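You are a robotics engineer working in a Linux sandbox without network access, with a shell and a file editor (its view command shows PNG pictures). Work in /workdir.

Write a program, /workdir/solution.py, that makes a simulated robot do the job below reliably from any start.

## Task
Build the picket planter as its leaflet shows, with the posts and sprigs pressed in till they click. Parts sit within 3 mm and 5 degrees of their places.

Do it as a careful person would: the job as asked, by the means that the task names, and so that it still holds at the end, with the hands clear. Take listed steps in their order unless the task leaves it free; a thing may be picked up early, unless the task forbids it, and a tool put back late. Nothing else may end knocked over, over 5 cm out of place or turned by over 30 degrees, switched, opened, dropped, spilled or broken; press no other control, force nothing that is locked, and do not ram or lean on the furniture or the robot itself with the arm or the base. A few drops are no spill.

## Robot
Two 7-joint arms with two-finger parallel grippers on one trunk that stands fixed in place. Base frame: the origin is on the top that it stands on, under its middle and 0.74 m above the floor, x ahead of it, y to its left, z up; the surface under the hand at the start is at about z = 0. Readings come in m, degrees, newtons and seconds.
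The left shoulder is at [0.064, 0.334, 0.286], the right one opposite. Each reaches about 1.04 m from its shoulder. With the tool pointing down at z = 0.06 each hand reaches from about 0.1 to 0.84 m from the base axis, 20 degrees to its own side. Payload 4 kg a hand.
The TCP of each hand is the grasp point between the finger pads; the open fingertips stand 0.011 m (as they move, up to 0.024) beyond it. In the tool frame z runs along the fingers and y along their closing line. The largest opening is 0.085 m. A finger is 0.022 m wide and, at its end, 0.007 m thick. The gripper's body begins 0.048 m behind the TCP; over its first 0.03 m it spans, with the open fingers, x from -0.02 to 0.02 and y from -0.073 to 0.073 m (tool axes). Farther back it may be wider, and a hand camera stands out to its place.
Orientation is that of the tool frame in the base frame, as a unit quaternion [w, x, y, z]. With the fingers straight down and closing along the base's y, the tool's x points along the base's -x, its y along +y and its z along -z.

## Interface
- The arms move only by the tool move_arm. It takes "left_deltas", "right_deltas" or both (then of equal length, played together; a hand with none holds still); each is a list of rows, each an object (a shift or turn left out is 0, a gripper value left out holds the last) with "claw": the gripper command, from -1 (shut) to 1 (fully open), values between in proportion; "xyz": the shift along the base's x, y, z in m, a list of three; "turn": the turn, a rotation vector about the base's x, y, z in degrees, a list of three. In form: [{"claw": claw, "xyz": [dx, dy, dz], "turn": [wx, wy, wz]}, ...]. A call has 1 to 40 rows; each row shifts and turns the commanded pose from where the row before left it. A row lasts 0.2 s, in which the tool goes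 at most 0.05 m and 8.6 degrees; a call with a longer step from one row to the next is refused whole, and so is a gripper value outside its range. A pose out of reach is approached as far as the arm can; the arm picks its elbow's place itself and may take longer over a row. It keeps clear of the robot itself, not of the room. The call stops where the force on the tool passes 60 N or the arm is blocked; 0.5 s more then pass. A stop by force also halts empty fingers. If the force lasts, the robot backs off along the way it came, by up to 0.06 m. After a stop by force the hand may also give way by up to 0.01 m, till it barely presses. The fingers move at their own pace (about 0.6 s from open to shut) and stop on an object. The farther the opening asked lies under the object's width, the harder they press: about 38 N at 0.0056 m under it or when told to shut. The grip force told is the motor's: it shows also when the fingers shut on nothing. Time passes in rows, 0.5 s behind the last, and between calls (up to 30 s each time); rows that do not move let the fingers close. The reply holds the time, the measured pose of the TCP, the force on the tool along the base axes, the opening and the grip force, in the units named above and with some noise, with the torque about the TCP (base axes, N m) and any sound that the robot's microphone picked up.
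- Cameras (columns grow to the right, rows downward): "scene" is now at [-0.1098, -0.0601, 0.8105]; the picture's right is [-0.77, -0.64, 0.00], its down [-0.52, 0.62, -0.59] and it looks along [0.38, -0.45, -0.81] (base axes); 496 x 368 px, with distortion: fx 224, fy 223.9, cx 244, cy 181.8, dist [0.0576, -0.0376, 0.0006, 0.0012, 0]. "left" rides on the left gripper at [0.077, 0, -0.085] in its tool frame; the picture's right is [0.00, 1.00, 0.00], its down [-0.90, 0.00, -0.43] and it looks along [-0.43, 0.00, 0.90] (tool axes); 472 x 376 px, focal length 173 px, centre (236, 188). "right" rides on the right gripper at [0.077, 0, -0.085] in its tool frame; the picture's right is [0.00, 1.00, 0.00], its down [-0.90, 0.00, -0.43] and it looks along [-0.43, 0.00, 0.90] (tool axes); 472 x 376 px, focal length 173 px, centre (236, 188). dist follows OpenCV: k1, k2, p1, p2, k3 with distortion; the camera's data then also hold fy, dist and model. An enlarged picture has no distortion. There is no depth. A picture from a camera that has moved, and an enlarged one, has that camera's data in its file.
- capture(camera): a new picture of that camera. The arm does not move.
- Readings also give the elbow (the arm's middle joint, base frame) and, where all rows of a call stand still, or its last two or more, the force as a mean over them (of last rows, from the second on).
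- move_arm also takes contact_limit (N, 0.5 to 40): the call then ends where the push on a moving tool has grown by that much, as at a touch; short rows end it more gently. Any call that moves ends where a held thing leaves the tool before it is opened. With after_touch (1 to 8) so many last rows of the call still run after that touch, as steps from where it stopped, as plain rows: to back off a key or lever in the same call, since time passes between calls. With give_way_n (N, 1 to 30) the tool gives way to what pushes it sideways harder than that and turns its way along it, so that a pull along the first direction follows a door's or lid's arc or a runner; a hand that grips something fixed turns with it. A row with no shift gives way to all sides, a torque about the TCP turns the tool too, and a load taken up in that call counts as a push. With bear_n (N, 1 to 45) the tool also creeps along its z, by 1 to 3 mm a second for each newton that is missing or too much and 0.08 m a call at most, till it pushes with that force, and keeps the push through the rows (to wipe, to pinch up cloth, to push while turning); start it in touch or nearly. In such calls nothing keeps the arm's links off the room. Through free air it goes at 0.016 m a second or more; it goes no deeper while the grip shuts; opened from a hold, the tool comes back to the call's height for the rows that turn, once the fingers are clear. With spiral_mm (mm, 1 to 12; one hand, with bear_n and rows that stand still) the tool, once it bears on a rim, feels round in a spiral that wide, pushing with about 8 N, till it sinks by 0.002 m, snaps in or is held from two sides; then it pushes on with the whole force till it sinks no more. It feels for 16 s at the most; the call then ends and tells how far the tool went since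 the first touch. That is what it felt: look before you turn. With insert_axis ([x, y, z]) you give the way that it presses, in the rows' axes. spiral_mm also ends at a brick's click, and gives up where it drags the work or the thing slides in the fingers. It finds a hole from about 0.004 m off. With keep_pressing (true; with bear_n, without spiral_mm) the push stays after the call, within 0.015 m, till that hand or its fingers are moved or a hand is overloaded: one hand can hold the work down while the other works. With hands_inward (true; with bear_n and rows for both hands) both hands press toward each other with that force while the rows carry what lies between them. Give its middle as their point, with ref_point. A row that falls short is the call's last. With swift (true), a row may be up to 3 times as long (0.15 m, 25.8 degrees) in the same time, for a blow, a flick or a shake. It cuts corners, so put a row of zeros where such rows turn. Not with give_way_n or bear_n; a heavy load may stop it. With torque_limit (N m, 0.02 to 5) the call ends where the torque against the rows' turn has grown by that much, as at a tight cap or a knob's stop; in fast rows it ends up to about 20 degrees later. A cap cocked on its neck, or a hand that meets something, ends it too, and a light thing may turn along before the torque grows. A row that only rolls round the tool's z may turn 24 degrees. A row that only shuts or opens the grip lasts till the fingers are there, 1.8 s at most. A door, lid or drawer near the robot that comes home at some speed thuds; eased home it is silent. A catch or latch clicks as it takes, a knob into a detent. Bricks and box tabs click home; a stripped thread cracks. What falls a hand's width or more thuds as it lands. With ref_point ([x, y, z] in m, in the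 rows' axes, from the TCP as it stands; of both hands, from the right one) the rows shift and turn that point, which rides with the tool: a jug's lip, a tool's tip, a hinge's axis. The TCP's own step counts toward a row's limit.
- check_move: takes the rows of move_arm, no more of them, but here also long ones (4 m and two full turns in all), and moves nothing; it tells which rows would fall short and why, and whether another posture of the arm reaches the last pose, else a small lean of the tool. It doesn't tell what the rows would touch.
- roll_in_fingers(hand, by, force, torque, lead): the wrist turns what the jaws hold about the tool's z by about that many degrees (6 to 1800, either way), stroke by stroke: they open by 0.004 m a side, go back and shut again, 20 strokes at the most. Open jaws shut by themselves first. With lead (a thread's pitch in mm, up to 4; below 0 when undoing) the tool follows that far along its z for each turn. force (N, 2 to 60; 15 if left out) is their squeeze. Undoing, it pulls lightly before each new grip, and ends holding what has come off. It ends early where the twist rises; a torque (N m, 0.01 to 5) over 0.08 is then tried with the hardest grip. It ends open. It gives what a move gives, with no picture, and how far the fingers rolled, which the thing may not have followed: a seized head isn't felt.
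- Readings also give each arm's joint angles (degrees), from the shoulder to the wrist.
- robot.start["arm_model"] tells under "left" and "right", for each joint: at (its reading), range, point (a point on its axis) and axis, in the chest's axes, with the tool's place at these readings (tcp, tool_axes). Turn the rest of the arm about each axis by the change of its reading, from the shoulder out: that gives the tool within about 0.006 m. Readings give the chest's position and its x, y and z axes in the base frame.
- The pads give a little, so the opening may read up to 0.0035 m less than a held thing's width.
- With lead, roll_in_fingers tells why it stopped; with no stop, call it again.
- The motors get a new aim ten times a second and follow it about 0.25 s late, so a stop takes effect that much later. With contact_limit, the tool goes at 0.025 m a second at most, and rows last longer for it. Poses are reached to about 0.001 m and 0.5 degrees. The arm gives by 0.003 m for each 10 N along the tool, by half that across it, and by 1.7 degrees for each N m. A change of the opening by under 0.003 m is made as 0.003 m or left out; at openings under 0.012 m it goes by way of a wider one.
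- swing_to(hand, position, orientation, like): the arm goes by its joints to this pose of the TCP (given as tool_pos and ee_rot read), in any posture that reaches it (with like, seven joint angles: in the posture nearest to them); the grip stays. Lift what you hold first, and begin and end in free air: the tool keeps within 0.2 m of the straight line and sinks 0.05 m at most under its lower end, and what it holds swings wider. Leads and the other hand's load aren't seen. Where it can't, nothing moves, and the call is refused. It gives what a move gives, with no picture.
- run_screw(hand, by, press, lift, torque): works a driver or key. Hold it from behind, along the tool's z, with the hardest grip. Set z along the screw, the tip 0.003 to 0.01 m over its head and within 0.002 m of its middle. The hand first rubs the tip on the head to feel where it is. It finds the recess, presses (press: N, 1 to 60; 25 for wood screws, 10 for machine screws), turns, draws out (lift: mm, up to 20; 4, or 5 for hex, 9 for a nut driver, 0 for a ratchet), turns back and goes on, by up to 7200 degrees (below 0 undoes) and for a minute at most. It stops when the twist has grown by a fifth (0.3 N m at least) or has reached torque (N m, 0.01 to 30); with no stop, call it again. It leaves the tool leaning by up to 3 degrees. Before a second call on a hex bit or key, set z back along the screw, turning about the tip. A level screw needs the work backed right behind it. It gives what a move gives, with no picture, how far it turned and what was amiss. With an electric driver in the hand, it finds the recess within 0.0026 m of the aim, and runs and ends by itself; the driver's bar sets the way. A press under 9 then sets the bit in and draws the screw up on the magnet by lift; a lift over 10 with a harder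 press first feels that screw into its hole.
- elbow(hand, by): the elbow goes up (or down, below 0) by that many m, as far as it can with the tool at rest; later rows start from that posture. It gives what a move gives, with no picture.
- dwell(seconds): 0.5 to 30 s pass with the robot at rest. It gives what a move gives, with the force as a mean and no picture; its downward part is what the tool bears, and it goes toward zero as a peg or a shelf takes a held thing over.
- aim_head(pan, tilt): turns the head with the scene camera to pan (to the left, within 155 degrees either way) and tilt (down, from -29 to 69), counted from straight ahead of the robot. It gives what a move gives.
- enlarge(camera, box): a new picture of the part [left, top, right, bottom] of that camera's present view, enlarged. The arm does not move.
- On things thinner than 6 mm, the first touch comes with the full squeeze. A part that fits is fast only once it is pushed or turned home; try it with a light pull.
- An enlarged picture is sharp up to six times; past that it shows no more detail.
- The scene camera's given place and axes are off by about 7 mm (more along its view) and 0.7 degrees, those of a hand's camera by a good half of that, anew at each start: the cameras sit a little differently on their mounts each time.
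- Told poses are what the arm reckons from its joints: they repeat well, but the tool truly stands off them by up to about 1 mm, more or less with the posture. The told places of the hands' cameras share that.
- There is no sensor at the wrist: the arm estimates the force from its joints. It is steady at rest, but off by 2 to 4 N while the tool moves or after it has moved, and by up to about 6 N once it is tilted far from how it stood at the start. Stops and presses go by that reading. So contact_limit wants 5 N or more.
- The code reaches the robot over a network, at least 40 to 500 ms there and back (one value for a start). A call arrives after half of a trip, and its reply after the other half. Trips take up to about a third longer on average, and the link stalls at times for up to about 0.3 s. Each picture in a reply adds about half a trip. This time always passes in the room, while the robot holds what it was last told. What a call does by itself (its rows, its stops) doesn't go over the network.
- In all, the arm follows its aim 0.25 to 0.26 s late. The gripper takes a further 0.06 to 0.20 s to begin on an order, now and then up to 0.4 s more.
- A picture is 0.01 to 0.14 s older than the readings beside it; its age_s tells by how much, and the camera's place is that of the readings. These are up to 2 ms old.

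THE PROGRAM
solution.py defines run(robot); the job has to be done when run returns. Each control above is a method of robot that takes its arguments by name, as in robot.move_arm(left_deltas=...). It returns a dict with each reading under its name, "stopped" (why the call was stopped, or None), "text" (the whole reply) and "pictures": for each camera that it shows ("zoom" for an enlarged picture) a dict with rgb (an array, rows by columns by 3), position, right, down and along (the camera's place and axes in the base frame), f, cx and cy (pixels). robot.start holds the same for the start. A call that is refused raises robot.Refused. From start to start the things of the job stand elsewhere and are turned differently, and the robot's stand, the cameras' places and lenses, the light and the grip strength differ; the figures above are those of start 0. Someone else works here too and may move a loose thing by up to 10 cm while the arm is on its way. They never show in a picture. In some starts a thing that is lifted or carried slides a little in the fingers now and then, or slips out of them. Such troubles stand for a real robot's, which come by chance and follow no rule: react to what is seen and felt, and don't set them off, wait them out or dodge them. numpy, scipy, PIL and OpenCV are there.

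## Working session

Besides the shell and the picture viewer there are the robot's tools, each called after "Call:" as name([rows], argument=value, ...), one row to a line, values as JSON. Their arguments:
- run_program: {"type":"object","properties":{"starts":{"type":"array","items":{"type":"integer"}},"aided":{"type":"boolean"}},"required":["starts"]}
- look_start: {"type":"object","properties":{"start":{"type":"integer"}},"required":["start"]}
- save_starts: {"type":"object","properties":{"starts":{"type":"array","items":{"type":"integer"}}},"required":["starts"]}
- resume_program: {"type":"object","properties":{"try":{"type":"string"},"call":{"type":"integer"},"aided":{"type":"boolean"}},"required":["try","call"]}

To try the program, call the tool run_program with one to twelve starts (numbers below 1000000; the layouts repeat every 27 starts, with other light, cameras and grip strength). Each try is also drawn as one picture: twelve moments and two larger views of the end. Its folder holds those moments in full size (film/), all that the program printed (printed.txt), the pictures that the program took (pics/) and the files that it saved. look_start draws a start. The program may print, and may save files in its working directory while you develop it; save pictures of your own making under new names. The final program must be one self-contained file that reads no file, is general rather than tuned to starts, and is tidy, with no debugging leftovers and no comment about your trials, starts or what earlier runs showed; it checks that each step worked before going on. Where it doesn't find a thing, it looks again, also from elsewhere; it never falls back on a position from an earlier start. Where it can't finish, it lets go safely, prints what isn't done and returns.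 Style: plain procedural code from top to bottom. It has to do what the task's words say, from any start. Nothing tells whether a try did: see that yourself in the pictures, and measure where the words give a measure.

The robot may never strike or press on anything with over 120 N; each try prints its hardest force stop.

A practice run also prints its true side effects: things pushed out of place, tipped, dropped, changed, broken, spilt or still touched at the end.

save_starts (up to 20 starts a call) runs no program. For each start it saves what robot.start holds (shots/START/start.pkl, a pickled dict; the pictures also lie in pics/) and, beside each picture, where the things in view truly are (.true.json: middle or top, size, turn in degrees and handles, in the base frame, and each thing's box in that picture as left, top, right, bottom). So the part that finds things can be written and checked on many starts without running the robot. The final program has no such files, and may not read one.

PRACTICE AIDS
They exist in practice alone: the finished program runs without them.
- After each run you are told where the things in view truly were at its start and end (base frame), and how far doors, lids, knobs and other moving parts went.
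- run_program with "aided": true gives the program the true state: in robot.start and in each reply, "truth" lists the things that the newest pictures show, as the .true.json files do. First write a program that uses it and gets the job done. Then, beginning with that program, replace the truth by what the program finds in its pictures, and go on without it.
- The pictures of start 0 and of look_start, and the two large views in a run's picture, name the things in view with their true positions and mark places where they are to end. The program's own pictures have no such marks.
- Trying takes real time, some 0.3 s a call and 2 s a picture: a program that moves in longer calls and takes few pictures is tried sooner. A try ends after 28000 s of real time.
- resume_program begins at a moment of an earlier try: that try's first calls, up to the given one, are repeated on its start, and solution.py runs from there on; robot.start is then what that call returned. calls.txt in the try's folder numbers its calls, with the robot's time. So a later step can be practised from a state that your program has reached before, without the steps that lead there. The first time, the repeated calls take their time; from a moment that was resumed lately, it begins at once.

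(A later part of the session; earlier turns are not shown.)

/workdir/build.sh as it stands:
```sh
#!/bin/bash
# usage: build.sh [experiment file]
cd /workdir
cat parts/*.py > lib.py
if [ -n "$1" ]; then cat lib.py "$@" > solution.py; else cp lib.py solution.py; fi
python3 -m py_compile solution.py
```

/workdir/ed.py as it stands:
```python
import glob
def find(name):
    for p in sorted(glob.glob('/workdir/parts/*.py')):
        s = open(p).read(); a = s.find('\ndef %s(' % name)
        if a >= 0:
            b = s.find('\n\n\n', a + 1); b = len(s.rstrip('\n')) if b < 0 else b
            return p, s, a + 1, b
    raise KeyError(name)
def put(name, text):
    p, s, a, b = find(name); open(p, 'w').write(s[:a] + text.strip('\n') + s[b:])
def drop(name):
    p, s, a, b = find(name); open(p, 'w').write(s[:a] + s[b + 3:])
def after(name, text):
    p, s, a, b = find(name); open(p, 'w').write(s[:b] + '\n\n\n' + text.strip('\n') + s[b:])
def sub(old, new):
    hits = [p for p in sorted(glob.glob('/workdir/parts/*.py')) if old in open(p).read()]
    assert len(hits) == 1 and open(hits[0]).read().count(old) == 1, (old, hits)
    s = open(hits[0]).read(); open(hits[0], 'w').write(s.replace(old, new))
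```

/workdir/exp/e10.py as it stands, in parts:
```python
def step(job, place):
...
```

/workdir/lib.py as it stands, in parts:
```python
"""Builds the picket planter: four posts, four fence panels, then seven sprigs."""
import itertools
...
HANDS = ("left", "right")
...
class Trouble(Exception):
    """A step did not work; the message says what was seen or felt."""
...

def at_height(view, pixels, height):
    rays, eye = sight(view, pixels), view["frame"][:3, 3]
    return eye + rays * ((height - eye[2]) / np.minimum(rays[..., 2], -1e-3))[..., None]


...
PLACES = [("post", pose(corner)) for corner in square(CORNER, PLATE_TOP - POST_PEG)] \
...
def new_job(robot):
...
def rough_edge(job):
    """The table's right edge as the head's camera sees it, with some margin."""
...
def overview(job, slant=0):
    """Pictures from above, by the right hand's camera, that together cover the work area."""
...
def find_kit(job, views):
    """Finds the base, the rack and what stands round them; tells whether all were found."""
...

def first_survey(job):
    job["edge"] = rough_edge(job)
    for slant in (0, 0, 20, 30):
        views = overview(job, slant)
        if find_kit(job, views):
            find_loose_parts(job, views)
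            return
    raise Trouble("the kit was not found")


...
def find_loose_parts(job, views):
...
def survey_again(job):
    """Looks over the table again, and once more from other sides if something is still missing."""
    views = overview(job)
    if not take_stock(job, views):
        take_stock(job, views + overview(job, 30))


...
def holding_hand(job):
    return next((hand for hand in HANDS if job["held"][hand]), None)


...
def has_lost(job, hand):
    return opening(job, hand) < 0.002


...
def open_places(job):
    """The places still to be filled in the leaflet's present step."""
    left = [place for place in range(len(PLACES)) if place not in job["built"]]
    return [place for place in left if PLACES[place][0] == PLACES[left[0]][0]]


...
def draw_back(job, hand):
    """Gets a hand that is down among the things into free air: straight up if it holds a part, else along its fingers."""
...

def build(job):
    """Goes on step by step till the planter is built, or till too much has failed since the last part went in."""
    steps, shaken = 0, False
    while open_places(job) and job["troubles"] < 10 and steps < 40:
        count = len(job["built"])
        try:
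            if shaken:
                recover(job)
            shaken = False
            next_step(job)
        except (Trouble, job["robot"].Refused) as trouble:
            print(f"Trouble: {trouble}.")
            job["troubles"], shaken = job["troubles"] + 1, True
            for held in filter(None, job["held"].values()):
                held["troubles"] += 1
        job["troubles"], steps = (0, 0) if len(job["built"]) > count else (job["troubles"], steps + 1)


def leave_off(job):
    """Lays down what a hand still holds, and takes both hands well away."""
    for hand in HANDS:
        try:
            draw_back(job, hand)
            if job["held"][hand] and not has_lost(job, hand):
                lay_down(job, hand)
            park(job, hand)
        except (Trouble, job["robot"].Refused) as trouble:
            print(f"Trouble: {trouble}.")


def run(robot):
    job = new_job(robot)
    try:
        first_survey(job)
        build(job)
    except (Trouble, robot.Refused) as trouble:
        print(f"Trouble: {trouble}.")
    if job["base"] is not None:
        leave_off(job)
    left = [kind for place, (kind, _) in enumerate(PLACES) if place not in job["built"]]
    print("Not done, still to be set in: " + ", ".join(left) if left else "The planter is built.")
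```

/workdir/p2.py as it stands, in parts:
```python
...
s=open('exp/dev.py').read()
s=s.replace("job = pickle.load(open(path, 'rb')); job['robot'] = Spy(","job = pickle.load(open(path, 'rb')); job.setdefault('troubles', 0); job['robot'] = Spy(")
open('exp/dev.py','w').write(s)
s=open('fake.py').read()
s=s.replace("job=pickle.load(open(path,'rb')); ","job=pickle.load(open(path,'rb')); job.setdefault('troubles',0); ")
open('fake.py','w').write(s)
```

```bash
cd /workdir && python3 - <<'E'
from ed import *
drop('at_height')
put('first_survey', '''
def first_survey(job, slant):
    """Finds the table and the whole kit, in pictures taken at this slant."""
    job["edge"] = rough_edge(job)
    views = overview(job, slant)
    if not find_kit(job, views):
        raise Trouble("the kit was not found")
    find_loose_parts(job, views)
''')
put('recover', '''
def free_hands(job):
    """Sees whether a held part is still there, and gets both hands into free air, an empty one first."""
    for hand in HANDS:
        if job["held"][hand] and has_lost(job, hand):
            job["held"][hand] = None
    for hand in sorted(HANDS, key=lambda hand: hand == holding_hand(job)):
        draw_back(job, hand)


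def recover(job):
    """After trouble: frees the hands and looks where everything is now."""
    free_hands(job)
    survey_again(job)


def attempt(job, step, *arguments):
    """Runs a step and tells whether it worked. If not, it prints why and counts the trouble, also against the present hold."""
    try:
        step(job, *arguments)
    except (Trouble, ValueError, job["robot"].Refused) as trouble:
        print(f"Trouble: {trouble}.")
        for counter in filter(None, (job, *job["held"].values())):
            counter["troubles"] += 1
        return False
    return True
''')
put('build', '''
def build(job):
    """Goes on step by step till the planter is built, or till too much has failed since the last part went in."""
    steps, went_well = 0, True
    while open_places(job) and job["troubles"] < 10 and steps < 40:
        count = len(job["built"])
        went_well = (went_well or attempt(job, recover)) and attempt(job, next_step)
        steps += 1
        if len(job["built"]) > count:
            job["troubles"] = steps = 0
''')
put('leave_off', '''
def leave_off(job):
    """Lays down what a hand still holds, and takes both hands well away."""
    for _ in range(3):
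        attempt(job, free_hands)
        if holding_hand(job):
            attempt(job, lay_down, holding_hand(job))
        if not holding_hand(job) and all([attempt(job, park, hand) for hand in HANDS]):
            return
''')
put('run', '''
def run(robot):
    job = new_job(robot)
    if any(attempt(job, first_survey, slant) for slant in (0, 0, 20, 30, 10)):
        build(job)
    if job["edge"] is not None:
        leave_off(job)
    left = [kind for place, (kind, _) in enumerate(PLACES) if place not in job["built"]]
    print("Not done, still to be set in: " + ", ".join(left) if left else "The planter is built.")
''')
sub('''"""Builds the picket planter: four posts, four fence panels, then seven sprigs."""''',
'''"""Builds the picket planter in its leaflet's order: four posts, four fence panels, then the tall, the blossom and the short sprigs.

The hands' cameras find the base, the rack and the loose parts by their colours and edges. Each part is looked at
closely, picked up, passed from hand to hand if it needs another grip, seen again over its place, lowered in and
pressed till it clicks. A step that fails raises Trouble; the table is then looked over again and the work goes on.

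All that is known is kept in one dict, `job`. The file goes from geometry, moving and seeing to the steps and run().
"""''')
E
./build.sh; awk 'length>125 {print NR": "$0}' lib.py | wc -l;  awk 'length>125 {print NR": "$0}' lib.py
```

```text
81
1: """Builds the picket planter in its leaflet's order: four posts, four fence panels, then the tall, the blossom and the short sprigs.
450:     reply = command(job, "swing_to", hand=hand, position=target[:3, 3].tolist(), orientation=[w, x, y, z], like=joints.tolist())
499:             ways = [find_way(arm, a, b, balls, solids, job["rng"], min(margin, wall_room - 0.005)) for a, b in zip(stops, stops[1:])]
525:     reply = command(job, "move_arm", **{hand + "_deltas": [{"xyz": (shift / count).tolist(), "turn": (spin / count).tolist()}] * count}, **options)
575:     view = {"camera": camera, "told": told, "frame": told @ job["mount_error"][camera], "rgb": rgb, "f": f, "cx": cx, "cy": cy}
614:     return (np.abs(pixels[..., 0] - width / 2) < width / 2 - border - 1) & (np.abs(pixels[..., 1] - height / 2) < height / 2 - border - 1)
929:     crest = strength > np.maximum(np.maximum(sample(strength, pixels + normals), sample(strength, pixels - normals)), view["faint"])
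1007:             if len(best) < kept and all(np.abs((steps[k] - other) / spread * scale).max() > max(slack * shrink, 0.001) for other in best):
1010:         steps = np.vstack([best, np.repeat(best, 700 // len(best), 0) + rng.normal(size=(700 // len(best) * len(best), 6)) * jitter])
1044:     rib = np.vstack([corners_of((0.0031, 0.0031, POST_PEG), (0.009, 0.009, 0.0932)), square(0.00177, 0.0972, 0.00723, 0.00723)])
1052:               for low, high in ((0.003, 0.0204), (0.051, 0.0685)) for length, thickness in ((0.062, 0.004), (0.0665, 0.0023))]
1081:     stem = [(0.0011, 0), (0.0026, 0.003), (0.0026, SPRIG_PEG), (0.0068, SPRIG_PEG), (0.0068, 0.0255), (0.0032, 0.0305), (0.0028, leaves)]
1107:                samples_of(WHITE if kind == "blossom" else FRUIT, 1.2, np.vstack([along_z([head + 0.002], 0.009), along_z([head + 0.008])]))]
1109:         + [ball_row((leaves + z) * Z, (leaves + z) * Z, r, 1) for z, r in ((0.014, 0.012), (0.031, 0.02), (0.047, 0.024), (HEAD, 0.016))]
1127:     spots = [(x, 0, z) for x in (-0.04, 0, 0.04) for z in (0.035, 0.06, 0.08, 0.092)] + [(x, 0, 0.06) for x in (-0.06, -0.02, 0.02, 0.06)]
1128:     balls = [ball_row((-0.06, 0, z), (0.06, 0, z), 0.007, 7) for z in (0.007, 0.033, 0.061)] + [ball_row((-0.042, 0, 0.088), (0.042, 0, 0.088), 0.009, 5)]
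1130:             "solids": [slab((-0.0665, -0.004, 0), (0.0665, 0.004, 0.0685)), slab((-0.0525, -0.0023, 0), (0.0525, 0.0023, 0.095))],
1133:                                 samples_of(NO_WHITE, 0.7, [(x, 0, z) for x in (-0.061, -0.02, 0.02, 0.061) for z in (0.036, 0.078, 0.092)]
1141:             "solids": [slab((-0.084, -0.084, 0), (0.084, 0.084, PLATE_TOP)), slab((-0.062, -0.062, 0), (0.062, 0.062, FOAM_TOP))]}
1146:     return {"shape": faceted_shape([corners_of((-0.125, -0.082, 0), (0.125, 0.082, 0.004)), corners_of((-0.125, -0.082, 0), (-0.085, 0.082, 0.02))]),
1155:     return {"shape": faceted_shape([corners_of(low, high)], [circle_points(hole, 0.0042) for hole in holes]), "solids": [slab(low, high)],
1162:     table = [(x, y, 0) for x in (-0.004, -0.015) for y in np.linspace(-0.2, 0.2, 9)] + [(0.01, y, 0) for y in (-0.23, -0.216, 0.216, 0.23)]
1164:             "solids": [box(turned(Y, 19) @ pose((0.05, 0, 0.155)), (0.052, 0.215, 0.16)), slab((0.1, -0.215, 0), (0.3, 0.215, 0.29))]}
1171:     + [(kind, pose(HOLES[k] + (FOAM_TOP - SPRIG_PEG) * Z)) for kind, holes in (("tall", [0]), ("blossom", [1, 4]), ("short", [2, 3, 5, 6])) for k in holes]
1201:     """The table, then everything else but the arms, what they hold and the spared part. Lying sprigs count as thinner by `give`."""
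1202:     solids = [slab((-1, -2, -1), (2, 2, 0)), slab((-2, -3, -1), (2, job["edge"] - WALL_GAP, 2)), slab((job["far"] + WALL_GAP, -2, -1), (2, 2, 2)),
1253:     scores = np.concatenate([colour_scores(views, chunk, samples) for chunk in np.array_split(frames, len(frames) // 2000 + 1)])
1286:     """Works out from views of the base how the hands' cameras truly sit, and where the base is; tells whether the views agree."""
1321:     return max((climb(lambda tried: colour_scores(views, tried, samples), frame, spread) for frame in best_frames(views, frames, samples, starts)),
1327:     frame, score = best_fit(views, flat_frames(places, range(-16, 17, 4)), MODELS["leaflet"]["samples"], (8, 20, 0, 0, 0, 3), 2)
1333:     holes = peaks(grid, colour_votes(views, grid, HOLLOW) * ndimage.uniform_filter(colour_votes(views, grid, WOOD), 15) ** 3, 0.25, 0.02, 14)
1337:     frame, share = max((fit_shape(holder["shape"], frame, views, (4, 4, 0, 0, 0, 2), tries=200) for frame in best_frames(views, frames, holder["samples"], 6)),
1348:     samples = np.vstack([MODELS["rack"]["samples"]] + [placed_samples(slot, MODELS[kind]["samples"])[::2] * [1, 1, 1, 1, 2] for kind, slot in slots])
1393:     crown = samples_of(WHITE, 1, along_z([head + 0.008], 0.0125)) if kind == "blossom" else samples_of(FRUIT, 1, along_z([head], 0.009))
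1411:     guesses += [(kind, job["base"] @ frame) for kind, frame in (PLACES[place] for place in open_places(job)) if kind in wanted]
1413:         kind, frame = max((guess for guess in guesses if guess[0] in wanted), key=lambda guess: standing_score(views, *guess))
1423:         guesses = [(kind, lying_sprig(left_over, kind, place, known)) for place in leafy_places(job, left_over, 2 * (len(wanted) - len(lying)))
1429:                 open_guesses = [guess for guess in guesses if heads.count(guess[0] == "blossom") < sum((kind == "blossom") == (guess[0] == "blossom") for kind in wanted)]
1443:         return fit_shape(MODELS[kind]["shape"], frame, views, (*spread[:5], 0 if kind in SPRIG_LEAVES else spread[5]), basis, tries=tries)
1444:     return max((fit_shape(MODELS[kind]["shape"], frame @ turned(Z, spin), views, (*spread[:5], 13), basis, tries=tries) for spin in (0, -24, 24)),
1450:     return fit_shape(MODELS[kind]["shape"], frame, [view], (1, 1, 1, 0.5, 0.5, 0.5), frame @ pose(MODELS[kind]["middle"]), tries=30)[1]
1461:     by_colour, _ = climb(lambda tried: lying_score(views, kind, tried), level, (reach * stereo, reach, reach, reach, reach * stereo / 2, 0), MODELS[kind]["middle"])
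1462:     fit = max((fit_sprig(views, kind, start, (5, 5, 4, 3, 3)) for start in (frame, following(kind, frame, by_colour) @ frame)), key=lambda fit: fit[1])
1497:     ways = [turn(Z, a) @ turn(X, 90 + tilt) @ turn(Z, roll) for a in range(0, 360, 12) for tilt in (-50, -25, 0, 25) for roll in (-30, 0, 30)]
1500:         frames = np.array([pose(place, way) @ pose(shift * Z - model["middle"]) for way in ways for shift in (-0.025, 0, 0.025)])
1521:            "mount_error": {camera: np.eye(4) for camera in (*HANDS, "scene")}, "held": dict.fromkeys(HANDS), "rng": np.random.default_rng(0),
1522:            "edge": None, "far": 0.685, "base": None, "rack": None, "holder": None, "leaflet": None, "loose": [], "built": [], "failed": [], "troubles": 0, "clicked": False}
1599:     samples = np.vstack([MODELS[name]["samples"]] + [placed_samples(frame, MODELS[kind]["samples"]) * [1, 1, 1, 1, 0.4] for kind, frame in parts])
1622:             frame, share = fit_shape(MODELS[kind]["shape"], job["base"] @ frame, views, (2, 2, 12, 2, 4, 2), hiders=hiders, tries=500)
1667:     return {"tool": tool, "pinch": np.array(pinch), "width": width, "open": width + margin, "cost": cost, "zone": zone, "final": final}
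1687:         grasps.append(grasp_at(head * Z + 0.004 * sine * rot[:, 0], rot, width, depth + 0.003 * abs(sine), cost, "top", final, 0.014))
1690:             grasps += [grasp_at(height * Z, leaning(side * lean), 0.006, 0.008, abs(lean - 95) / 150, "low", margin=0.02) for side in (-1, 1)]
1694:     grasps += [grasp_at(head * Z, leaning(side * lean), width, 0.005, 0.6, "top", margin=0.008) for lean in range(45, 121, 15) for side in (-1, 1)]
1699:     grasps = [grasp_at(0.085 * Z, leaning(lean), 0.018, 0.016, lean_cost(lean), "top", True, 0.01) for lean in range(-40, 31, 10)]
1707:     grasps = [grasp_at((x * np.sign(lean), 0, 0.061), leaning(lean), 0.008, 0.011, lean_cost(lean) + 8 * x, "top", True, 0.012)
1713:             grasps += [grasp_at((0, 0, height), rot, 0.025, 0.0022 - abs(lean) / 9000, 0.1 + abs(lean) / 25, "flat", margin=0.007) for height in (0.036, 0.082)]
1719:     return grasp["zone"] == "flat" or gaps(place_balls(grasp["tool"], hand_balls(grasp["open"])), MODELS[kind]["solids"]).min() > 0.001
1746:     costs = costs + 0.7 * (1 - room / 0.01) ** 2 + (1 - berth / 0.03) ** 2 + 0.2 * np.abs(span - 0.47) / 0.25 + variety(job, 1)
1775:     option = best_option(job, hand, tools, grasp["open"], lambda tool: [backed(tool, 0.07), tool, shifted(tool, lift_for(part) * Z)], solids, costs)
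1780:     """From a part's place to where it is held while the camera looks: up, and away from the other sprigs or from a near shoulder."""
1784:     away = min(((carry(job["base"], frame[:3, 3]) - arm["points"][0]) * [1, 1, 0] for arm in job["arms"].values()), key=np.linalg.norm)
1794:     option = best_option(job, hand, tools, grasp["open"] - 0.005, lambda tool: [*(shifted(tool, by) for by in shifts), backed(tool, 0.05)], solids, 0.4 * blind)
1803:     tools = np.concatenate([job["base"] @ frame @ turned(Z, spin) @ [grasp_at(pinch, leaning(lean), 0, 0, 0, "top")["tool"] for lean in leans]
1806:     options = [best_option(job, hand, tools, 0, lambda tool: [shifted(tool, 0.05 * Z), shifted(tool, -0.004 * Z)], solids, np.tile(lean_cost(leans), 12))
1827:         option = best and best_option(job, hand, tools, held["grasp"]["open"], lambda tool: [shifted(tool, 0.09 * Z), tool, backed(tool, 0.07)], solids, costs)
1836:     comer = place_balls(np.stack([turns_of(kind) @ backed(grasp["tool"], back) for back in (0, 0.03)], 1), hand_balls(grasp["open"]))
1900:     tools = {giver: frames @ inverse(held["grip"]), taker: frames @ turns[rng.integers(len(turns), size=count)] @ grasp["tool"]}
1905:         costs += (np.maximum(0, np.abs(span - 0.46) - 0.1) + np.maximum(0, 0.33 - wrist[:, 2]) + np.maximum(0, job["edge"] + 0.12 - wrist[:, 1])) * 6
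1910:         give_joints, give_merit = rate_postures(job["arms"][giver], [give, backed(give, 0.07)], solids + parked_solids(job, taker), carried_balls(job, giver))
1949:     return [other for other in job["loose"] if not is_upright(other) and all(other is not part for part in parts) and part_gap(other, solids) < 0.025]
1959:         pick = dict(route[1], cost=route[0]) if route else cheapest([dict(start, cost=start["cost"] + pick_cost(start["grasp"]) + 3) for start in starts])
2008:     """Fits the held part to the views. Mostly it can slide, and turn about the closing line. A sprig is a little squashed."""
2011:     basis = pose(carry(frame, pinch * [kind == "panel", 0, 1]), axes_along(frame[:3, 2], np.cross(fingers[:3, 1], frame[:3, 2])))
2052:         frame = best_frames(views, varied(fingers, frame, job["rng"].uniform(-1, 1, (30000, 6)) * in_steps(spread)), samples, 1)[0]
2073:         frame, share = fit_shape(MODELS[kind]["shape"], frame, views, (reach, reach, tip, tip, tip, reach * 0.6), pose(carry(frame, MODELS[kind]["middle"])))
2116:     job["held"][hand] = {"kind": kind, "grasp": grasp, "grip": shifted(grip, -carry(grip, grasp["pinch"]) * Y), "troubles": 0}
2133:     if refit(job, part, views, 8 if len(views) > 1 else 10) < GOOD_FIT or fit_share(part["kind"], part["frame"], views[-1]) < 0.75 * GOOD_FIT:
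2207:         seen, _ = fit_shape(planter, base, [view], (2.5, 2.5, 2.5, 0.15, 0.15, 0.3), base @ pose(PLACES[place][1][:3, 3] + 0.04 * Z), hiders, 150)
2313:     align(job, views, planter_shape(dict(job, built=[other for other in job["built"] if other != place])), place, placed_pieces(home, shape["pieces"]))
2360:         if held["grasp"]["final"] and (direct := place_option(job, hand, place, held["grasp"], obstacles(job), held["grip"])):
2397:     """Runs a step and tells whether it worked. If not, it prints why and counts the trouble, also against the present hold."""
```

```bash
cd /workdir && cp -r parts parts_033 && cat > wrap.py <<'E'
import tokenize,io,ast,glob,sys
W=120
def once(src,skip):
    lines=src.split('\n'); toks=list(tokenize.generate_tokens(io.StringIO(src).readline))
    for n,l in enumerate(lines,1):
        if len(l)<=W or l in skip: continue
        stack=[]; cands=[]; prev=None; lam=[]
        for t in toks:
            if t.start[0]>n: break
            if t.start[0]==n and stack and prev and prev.end[0]==n:
                w=None
                if t.string in('for','if','else','and','or'): w={'for':0,'if':0.1,'else':0.6,'and':0.2,'or':0.2}[t.string]
                elif prev.string==',' and t.string not in ')]}': w=0.3
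                elif t.string=='+' and prev.string not in '(,[': w=0.5
                ind=stack[-1][1]+1
                if w is not None and len(l[:t.start[1]].rstrip())<=W and ind+len(l)-t.start[1]<=W and t.start[1]>ind+12:
                    if not(prev.string==',' and stack[-1][2]): cands.append((len(stack)+w,-t.start[1],ind))
            if t.type==tokenize.OP and t.string in '([{': stack.append([t.start[0],t.start[1],False])
            elif t.type==tokenize.OP and t.string in ')]}': stack.pop()
            elif t.string=='for' and stack: stack[-1][2]=True
            prev=t
        if not cands or min(cands)[0]>=3: skip.add(l); continue
        _,c,ind=min(cands); c=-c
        if stack and any(r==n and col>=c for r,col,_ in stack): skip.add(l); continue
        lines[n-1:n]=[l[:c].rstrip(),' '*ind+l[c:]]
        return '\n'.join(lines)
for p in sorted(glob.glob('parts/*.py')):
    s0=s=open(p).read(); skip=set()
    while (t:=once(s,skip)): s=t
    assert ast.dump(ast.parse(s))==ast.dump(ast.parse(s0))
    open(p,'w').write(s)
    for l in s.split('\n'):
        if len(l)>W: print(l)
E
python3 wrap.py; echo ======; diff -U0 -r parts_033 parts | grep '^+' | cut -c2- | grep -v '^++'
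```

```text
"""Builds the picket planter in its leaflet's order: four posts, four fence panels, then the tall, the blossom and the short sprigs.
    """Whether the robot takes this joint move as it is: the tool keeps near its line, and nothing sinks much on the way."""
    reply = command(job, "move_arm", **{hand + "_deltas": [{"xyz": (shift / count).tolist(), "turn": (spin / count).tolist()}] * count}, **options)
    return (np.abs(pixels[..., 0] - width / 2) < width / 2 - border - 1) & (np.abs(pixels[..., 1] - height / 2) < height / 2 - border - 1)
        cv2.distanceTransform(np.uint8(~(crest & (np.abs(np.sin(angle - k * np.pi / DIRECTIONS)) < 0.3))), cv2.DIST_L2, 3)
    """Pulls the shape's edges onto the pictures' edges; gives the step from the frame and the share of edges that fit."""
    `spread` bounds the search: three shifts (mm) and three turns (degrees) in the basis, by default the frame itself."""
                                samples_of(NO_WHITE, 0.7, [(x, 0, z) for x in (-0.018, 0.018) for z in (0.02, 0.05, 0.08)]
                                samples_of(NO_WHITE, 0.7, [(x, 0, z) for x in (-0.061, -0.02, 0.02, 0.061) for z in (0.036, 0.078, 0.092)]
    return {"shape": faceted_shape([corners_of((-0.125, -0.082, 0), (0.125, 0.082, 0.004)), corners_of((-0.125, -0.082, 0), (-0.085, 0.082, 0.02))]),
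    """The table, then everything else but the arms, what they hold and the spared part. Lying sprigs count as thinner by `give`."""
    """Works out from views of the base how the hands' cameras truly sit, and where the base is; tells whether the views agree."""
        errors = [pose_error(base, view["told"] @ mounts[view["camera"]] @ seen) / in_steps((0.5, 0.5, 0.5, 0.2, 0.2, 0.15))
    samples = np.vstack([MODELS["rack"]["samples"]] + [placed_samples(slot, MODELS[kind]["samples"])[::2] * [1, 1, 1, 1, 2] for kind, slot in slots])
                open_guesses = [guess for guess in guesses if heads.count(guess[0] == "blossom") < sum((kind == "blossom") == (guess[0] == "blossom") for kind in wanted)]
    """Among the tool poses, the cheapest at which the fingers have room and the arm can go the way that belongs to it."""
    costs = costs + 0.7 * (1 - room / 0.01) ** 2 + (1 - berth / 0.03) ** 2 + 0.2 * np.abs(span - 0.47) / 0.25 + variety(job, 1)
    """From a part's place to where it is held while the camera looks: up, and away from the other sprigs or from a near shoulder."""
    tools = np.concatenate([job["base"] @ frame @ turned(Z, spin) @ [grasp_at(pinch, leaning(lean), 0, 0, 0, "top")["tool"] for lean in leans]
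    costs += np.degrees(Rotation.from_matrix(tools[giver][:, :3, :3] @ tool_pose(job, giver)[:3, :3].T).magnitude()) / 900
        pick = dict(route[1], cost=route[0]) if route else cheapest([dict(start, cost=start["cost"] + pick_cost(start["grasp"]) + 3) for start in starts])
    """Fits the held part to the views. Mostly it can slide, and turn about the closing line. A sprig is a little squashed."""
    """Brings the other hand's camera to where it sees these points from the side that this hand's own camera can't judge."""
    """Pushes straight down, harder step by step, till the part clicks, slides in the fingers or the push is at its limit."""
    """Puts the held part into its place. A post or sprig is home once it has clicked, a panel once it is seen to be down."""
    """Gets a hand that is down among the things into free air: straight up if it holds a part, else along its fingers."""
    """Runs a step and tells whether it worked. If not, it prints why and counts the trouble, also against the present hold."""
======
           "tool": pose(np.array(model["tcp"]) + chest,
                        Rotation.from_matrix(np.array(model["tool_axes"]).T).as_matrix()),
    own = np.linalg.norm(upper[:, :, None, :3] - hand[:, None, :, :3],
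                         axis=-1) - upper[:, :, None, 3] - hand[:, None, :, 3]
    links = [rod(balls[0, :3], balls[UPPER_ARM, :3], 0.06),
             rod(balls[UPPER_ARM, :3], balls[len(LINK_BALLS) - 1, :3], 0.054)]
    reply = command(job, "swing_to", hand=hand, position=target[:3, 3].tolist(), orientation=[w, x, y, z],
                    like=joints.tolist())
            ways = [find_way(arm, a, b, balls, solids, job["rng"], min(margin, wall_room - 0.005))
                    for a, b in zip(stops, stops[1:])]
    view = {"camera": camera, "told": told, "frame": told @ job["mount_error"][camera], "rgb": rgb, "f": f, "cx": cx,
            "cy": cy}
    balls = [ball_row((0, 0, 0.06), (-0.14, 0, 0.78), 0.026, 30),
             ball_row((-0.06, 0, 0.035), (0.065, 0, 0.035), 0.04, 6)]
    return rows, columns, inside & (np.einsum("...i,...i", away,
                                              away) < view["free_range"][rows // 4, columns // 4] ** 2)
    wide = {"frame": camera_frame(job, hand, tool_pose(job, hand)), "f": HAND_F, "cx": PICTURE[0] / 2,
            "cy": PICTURE[1] / 2}
    for tilt, around in [(0, 0)] + [(t, a + t) for t in (13, 26, 39, 52, 65)
                                    for a in range(0, 360, 45 if t < 20 else 30)]:
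    crest = strength > np.maximum(np.maximum(sample(strength, pixels + normals), sample(strength, pixels - normals)),
                                  view["faint"])
            if len(best) < kept and all(np.abs((steps[k] - other) / spread * scale).max() > max(slack * shrink, 0.001)
                                        for other in best):
        steps = np.vstack([best, np.repeat(best, 700 // len(best), 0)
                           + rng.normal(size=(700 // len(best) * len(best), 6)) * jitter])
    step, share = max((polish(shape, frame, views, spread, basis, step, hiders) for step in best),
                      key=lambda fit: fit[1])
    rib = np.vstack([corners_of((0.0031, 0.0031, POST_PEG), (0.009, 0.009, 0.0932)),
                     square(0.00177, 0.0972, 0.00723, 0.00723)])
              for low, high in ((0.003, 0.0204), (0.051, 0.0685))
              for length, thickness in ((0.062, 0.004), (0.0665, 0.0023))]
    stem = [(0.0011, 0), (0.0026, 0.003), (0.0026, SPRIG_PEG), (0.0068, SPRIG_PEG), (0.0068, 0.0255), (0.0032, 0.0305),
            (0.0028, leaves)]
               samples_of(WHITE if kind == "blossom" else FRUIT, 1.2,
                          np.vstack([along_z([head + 0.002], 0.009), along_z([head + 0.008])]))]
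        + [ball_row((leaves + z) * Z, (leaves + z) * Z, r, 1)
           for z, r in ((0.014, 0.012), (0.031, 0.02), (0.047, 0.024), (HEAD, 0.016))]
            "turns": range(0, 360, 15), "middle": (leaves + 0.035) * Z,
            "top": head + (0.01 if kind == "blossom" else 0.014)}
    spots = [(x, 0, z) for x in (-0.04, 0, 0.04)
             for z in (0.035, 0.06, 0.08, 0.092)] + [(x, 0, 0.06) for x in (-0.06, -0.02, 0.02, 0.06)]
    balls = [ball_row((-0.06, 0, z), (0.06, 0, z), 0.007, 7)
             for z in (0.007, 0.033, 0.061)] + [ball_row((-0.042, 0, 0.088), (0.042, 0, 0.088), 0.009, 5)]
            "solids": [slab((-0.0665, -0.004, 0), (0.0665, 0.004, 0.0685)),
                       slab((-0.0525, -0.0023, 0), (0.0525, 0.0023, 0.095))],
            "solids": [slab((-0.084, -0.084, 0), (0.084, 0.084, PLATE_TOP)),
                       slab((-0.062, -0.062, 0), (0.062, 0.062, FOAM_TOP))]}
            "solids": [slab((-0.125, -0.082, 0), (0.125, 0.082, 0.004)),
                       slab((-0.125, -0.082, 0), (-0.085, 0.082, 0.02))]
    return {"shape": faceted_shape([corners_of(low, high)], [circle_points(hole, 0.0042) for hole in holes]),
            "solids": [slab(low, high)],
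    table = [(x, y, 0) for x in (-0.004, -0.015)
             for y in np.linspace(-0.2, 0.2, 9)] + [(0.01, y, 0) for y in (-0.23, -0.216, 0.216, 0.23)]
            "solids": [box(turned(Y, 19) @ pose((0.05, 0, 0.155)), (0.052, 0.215, 0.16)),
                       slab((0.1, -0.215, 0), (0.3, 0.215, 0.29))]}
    + [(kind, pose(HOLES[k] + (FOAM_TOP - SPRIG_PEG) * Z))
       for kind, holes in (("tall", [0]), ("blossom", [1, 4]), ("short", [2, 3, 5, 6])) for k in holes]
    solids = [slab((-1, -2, -1), (2, 2, 0)), slab((-2, -3, -1), (2, job["edge"] - WALL_GAP, 2)),
              slab((job["far"] + WALL_GAP, -2, -1), (2, 2, 2)),
    scores = np.concatenate([colour_scores(views, chunk, samples)
                             for chunk in np.array_split(frames, len(frames) // 2000 + 1)])
    if np.abs(solution.fun).max() > 6 or any(sum(view["camera"] == hand for view, _ in sightings) < 2
                                             for hand in HANDS):
    return max((climb(lambda tried: colour_scores(views, tried, samples), frame, spread)
                for frame in best_frames(views, frames, samples, starts)),
    frame, score = best_fit(views, flat_frames(places, range(-16, 17, 4)), MODELS["leaflet"]["samples"],
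                            (8, 20, 0, 0, 0, 3), 2)
    holes = peaks(grid, colour_votes(views, grid, HOLLOW) * ndimage.uniform_filter(colour_votes(views, grid, WOOD),
                                                                                   15) ** 3, 0.25, 0.02, 14)
    frame, share = max((fit_shape(holder["shape"], frame, views, (4, 4, 0, 0, 0, 2), tries=200)
                        for frame in best_frames(views, frames, holder["samples"], 6)),
    crown = samples_of(WHITE, 1, along_z([head + 0.008],
                                         0.0125)) if kind == "blossom" else samples_of(FRUIT, 1, along_z([head], 0.009))
    guesses += [(kind, job["base"] @ frame)
                for kind, frame in (PLACES[place] for place in open_places(job)) if kind in wanted]
        kind, frame = max((guess for guess in guesses if guess[0] in wanted),
                          key=lambda guess: standing_score(views, *guess))
        guesses = [(kind, lying_sprig(left_over, kind, place, known))
                   for place in leafy_places(job, left_over, 2 * (len(wanted) - len(lying)))
        return fit_shape(MODELS[kind]["shape"], frame, views, (*spread[:5], 0 if kind in SPRIG_LEAVES else spread[5]),
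                         basis, tries=tries)
    return max((fit_shape(MODELS[kind]["shape"], frame @ turned(Z, spin), views, (*spread[:5], 13), basis, tries=tries)
                for spin in (0, -24, 24)),
    return fit_shape(MODELS[kind]["shape"], frame, [view], (1, 1, 1, 0.5, 0.5, 0.5),
                     frame @ pose(MODELS[kind]["middle"]), tries=30)[1]
    by_colour, _ = climb(lambda tried: lying_score(views, kind, tried), level,
                         (reach * stereo, reach, reach, reach, reach * stereo / 2, 0), MODELS[kind]["middle"])
    fit = max((fit_sprig(views, kind, start, (5, 5, 4, 3, 3))
               for start in (frame, following(kind, frame, by_colour) @ frame)), key=lambda fit: fit[1])
    ways = [turn(Z, a) @ turn(X, 90 + tilt) @ turn(Z, roll) for a in range(0, 360, 12) for tilt in (-50, -25, 0, 25)
            for roll in (-30, 0, 30)]
        frames = np.array([pose(place, way) @ pose(shift * Z - model["middle"]) for way in ways
                           for shift in (-0.025, 0, 0.025)])
           "mount_error": {camera: np.eye(4) for camera in (*HANDS, "scene")}, "held": dict.fromkeys(HANDS),
           "rng": np.random.default_rng(0),
           "edge": None, "far": 0.685, "base": None, "rack": None, "holder": None, "leaflet": None, "loose": [],
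           "built": [], "failed": [], "troubles": 0, "clicked": False}
        swing(job, "right",
              [joints for _, joints in outlooks(job, "right", patch(centre, 0.17), 0.42, slant=slant)[:5]])
    samples = np.vstack([MODELS[name]["samples"]]
                        + [placed_samples(frame, MODELS[kind]["samples"]) * [1, 1, 1, 1, 0.4] for kind, frame in parts])
            frame, share = fit_shape(MODELS[kind]["shape"], job["base"] @ frame, views, (2, 2, 12, 2, 4, 2),
                                     hiders=hiders, tries=500)
    for name, parts in (("holder", []),
                        ("rack", [(part["kind"], part["slot"]) for part in job["loose"] if "slot" in part])):
    return {"tool": tool, "pinch": np.array(pinch), "width": width, "open": width + margin, "cost": cost, "zone": zone,
            "final": final}
    for lean, sideways in [(a, 0) for a in range(-120, 121, 12)] + [(a, b) for a in range(-36, 1, 12)
                                                                    for b in (-12, 12)]:
        grasps.append(grasp_at(head * Z + 0.004 * sine * rot[:, 0], rot, width, depth + 0.003 * abs(sine), cost, "top",
                               final, 0.014))
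            grasps += [grasp_at(height * Z, leaning(side * lean), 0.006, 0.008, abs(lean - 95) / 150, "low",
                                margin=0.02) for side in (-1, 1)]
        grasps += [grasp_at(height * Z, leaning(lean), 0.006, 0.0055, 0.6 + (height < SPRIG_PEG) / 2, "low",
                            margin=0.008)
    grasps += [grasp_at(head * Z, leaning(side * lean), width, 0.005, 0.6, "top", margin=0.008)
               for lean in range(45, 121, 15) for side in (-1, 1)]
    grasps = [grasp_at(0.085 * Z, leaning(lean), 0.018, 0.016, lean_cost(lean), "top", True, 0.01)
              for lean in range(-40, 31, 10)]
    grasps = [grasp_at((x * np.sign(lean), 0, 0.061), leaning(lean), 0.008, 0.011, lean_cost(lean) + 8 * x, "top", True,
                       0.012)
            grasps += [grasp_at((0, 0, height), rot, 0.025, 0.0022 - abs(lean) / 9000, 0.1 + abs(lean) / 25, "flat",
                                margin=0.007) for height in (0.036, 0.082)]
    return grasp["zone"] == "flat" or gaps(place_balls(grasp["tool"], hand_balls(grasp["open"])),
                                           MODELS[kind]["solids"]).min() > 0.001
          {"post": post_grasps(), "panel": panel_grasps(),
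           **{kind: sprig_grasps(kind) for kind in SPRIG_LEAVES}}.items()}
    option = best_option(job, hand, tools, grasp["open"],
                         lambda tool: [backed(tool, 0.07), tool, shifted(tool, lift_for(part) * Z)], solids, costs)
    away = min(((carry(job["base"], frame[:3, 3]) - arm["points"][0]) * [1, 1, 0] for arm in job["arms"].values()),
               key=np.linalg.norm)
    option = best_option(job, hand, tools, grasp["open"] - 0.005,
                         lambda tool: [*(shifted(tool, by) for by in shifts), backed(tool, 0.05)], solids, 0.4 * blind)
    options = [best_option(job, hand, tools, 0, lambda tool: [shifted(tool, 0.05 * Z), shifted(tool, -0.004 * Z)],
                           solids, np.tile(lean_cost(leans), 12))
        option = best and best_option(job, hand, tools, held["grasp"]["open"],
                                      lambda tool: [shifted(tool, 0.09 * Z), tool, backed(tool, 0.07)], solids, costs)
    comer = place_balls(np.stack([turns_of(kind) @ backed(grasp["tool"], back) for back in (0, 0.03)], 1),
                        hand_balls(grasp["open"]))
    tools = {giver: frames @ inverse(held["grip"]),
             taker: frames @ turns[rng.integers(len(turns), size=count)] @ grasp["tool"]}
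        costs += (np.maximum(0, np.abs(span - 0.46) - 0.1) + np.maximum(0, 0.33 - wrist[:, 2])
                  + np.maximum(0, job["edge"] + 0.12 - wrist[:, 1])) * 6
        give_joints, give_merit = rate_postures(job["arms"][giver], [give, backed(give, 0.07)],
                                                solids + parked_solids(job, taker), carried_balls(job, giver))
    solids = [solid for other in job["loose"] if other is not part and not is_upright(other)
              for solid in part_solids(other)]
    return [other for other in job["loose"]
            if not is_upright(other) and all(other is not part for part in parts) and part_gap(other, solids) < 0.025]
    basis = pose(carry(frame, pinch * [kind == "panel", 0, 1]),
                 axes_along(frame[:3, 2], np.cross(fingers[:3, 1], frame[:3, 2])))
    across, squash = basis[:3, 1] @ frame[:3, :3], (kind in SPRIG_LEAVES) * SPRIG_GIVE / (opening(job, hand)
                                                                                          + SPRIG_GIVE)
        frame = best_frames(views, varied(fingers, frame, job["rng"].uniform(-1, 1, (30000, 6)) * in_steps(spread)),
                            samples, 1)[0]
    choices = outlooks(job, OTHER[hand], points, 0.27, toward=[0.7 * Z + side, 0.7 * Z - side], avoid=avoid,
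                       screens=screens)
        frame, share = fit_shape(MODELS[kind]["shape"], frame, views, (reach, reach, tip, tip, tip, reach * 0.6),
                                 pose(carry(frame, MODELS[kind]["middle"])))
    job["held"][hand] = {"kind": kind, "grasp": grasp, "grip": shifted(grip, -carry(grip, grasp["pinch"]) * Y),
                         "troubles": 0}
    if refit(job, part, views, 8 if len(views) > 1 else 10) < GOOD_FIT or fit_share(part["kind"], part["frame"],
                                                                                    views[-1]) < 0.75 * GOOD_FIT:
        if gaps(place_balls(tool, hand_balls(grasp["open"])),
                obstacles(job, part, option["give"] + 0.002)).min() > -0.0015:
        seen, _ = fit_shape(planter, base, [view], (2.5, 2.5, 2.5, 0.15, 0.15, 0.3),
                            base @ pose(PLACES[place][1][:3, 3] + 0.04 * Z), hiders, 150)
    planter, hiders = planter_shape(job), placed_pieces(held_frame(job, hand),
                                                        MODELS[PLACES[place][0]]["shape"]["pieces"])
    command(job, "move_arm", **{hand + "_deltas": [{"xyz": [0, 0, 0]}] * 2}, bear_n=14, spiral_mm=3,
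            insert_axis=[0, 0, -1])
        glide(job, hand, shifted(job["aim"][hand], (home[2, 3] + ENTRY[kind] + 0.013 - job["aim"][hand][2, 3]) * Z),
              0.01)
    align(job, views, planter_shape(dict(job, built=[other for other in job["built"] if other != place])), place,
          placed_pieces(home, shape["pieces"]))
        if held["grasp"]["final"] and (direct := place_option(job, hand, place, held["grasp"], obstacles(job),
                                                              held["grip"])):
```

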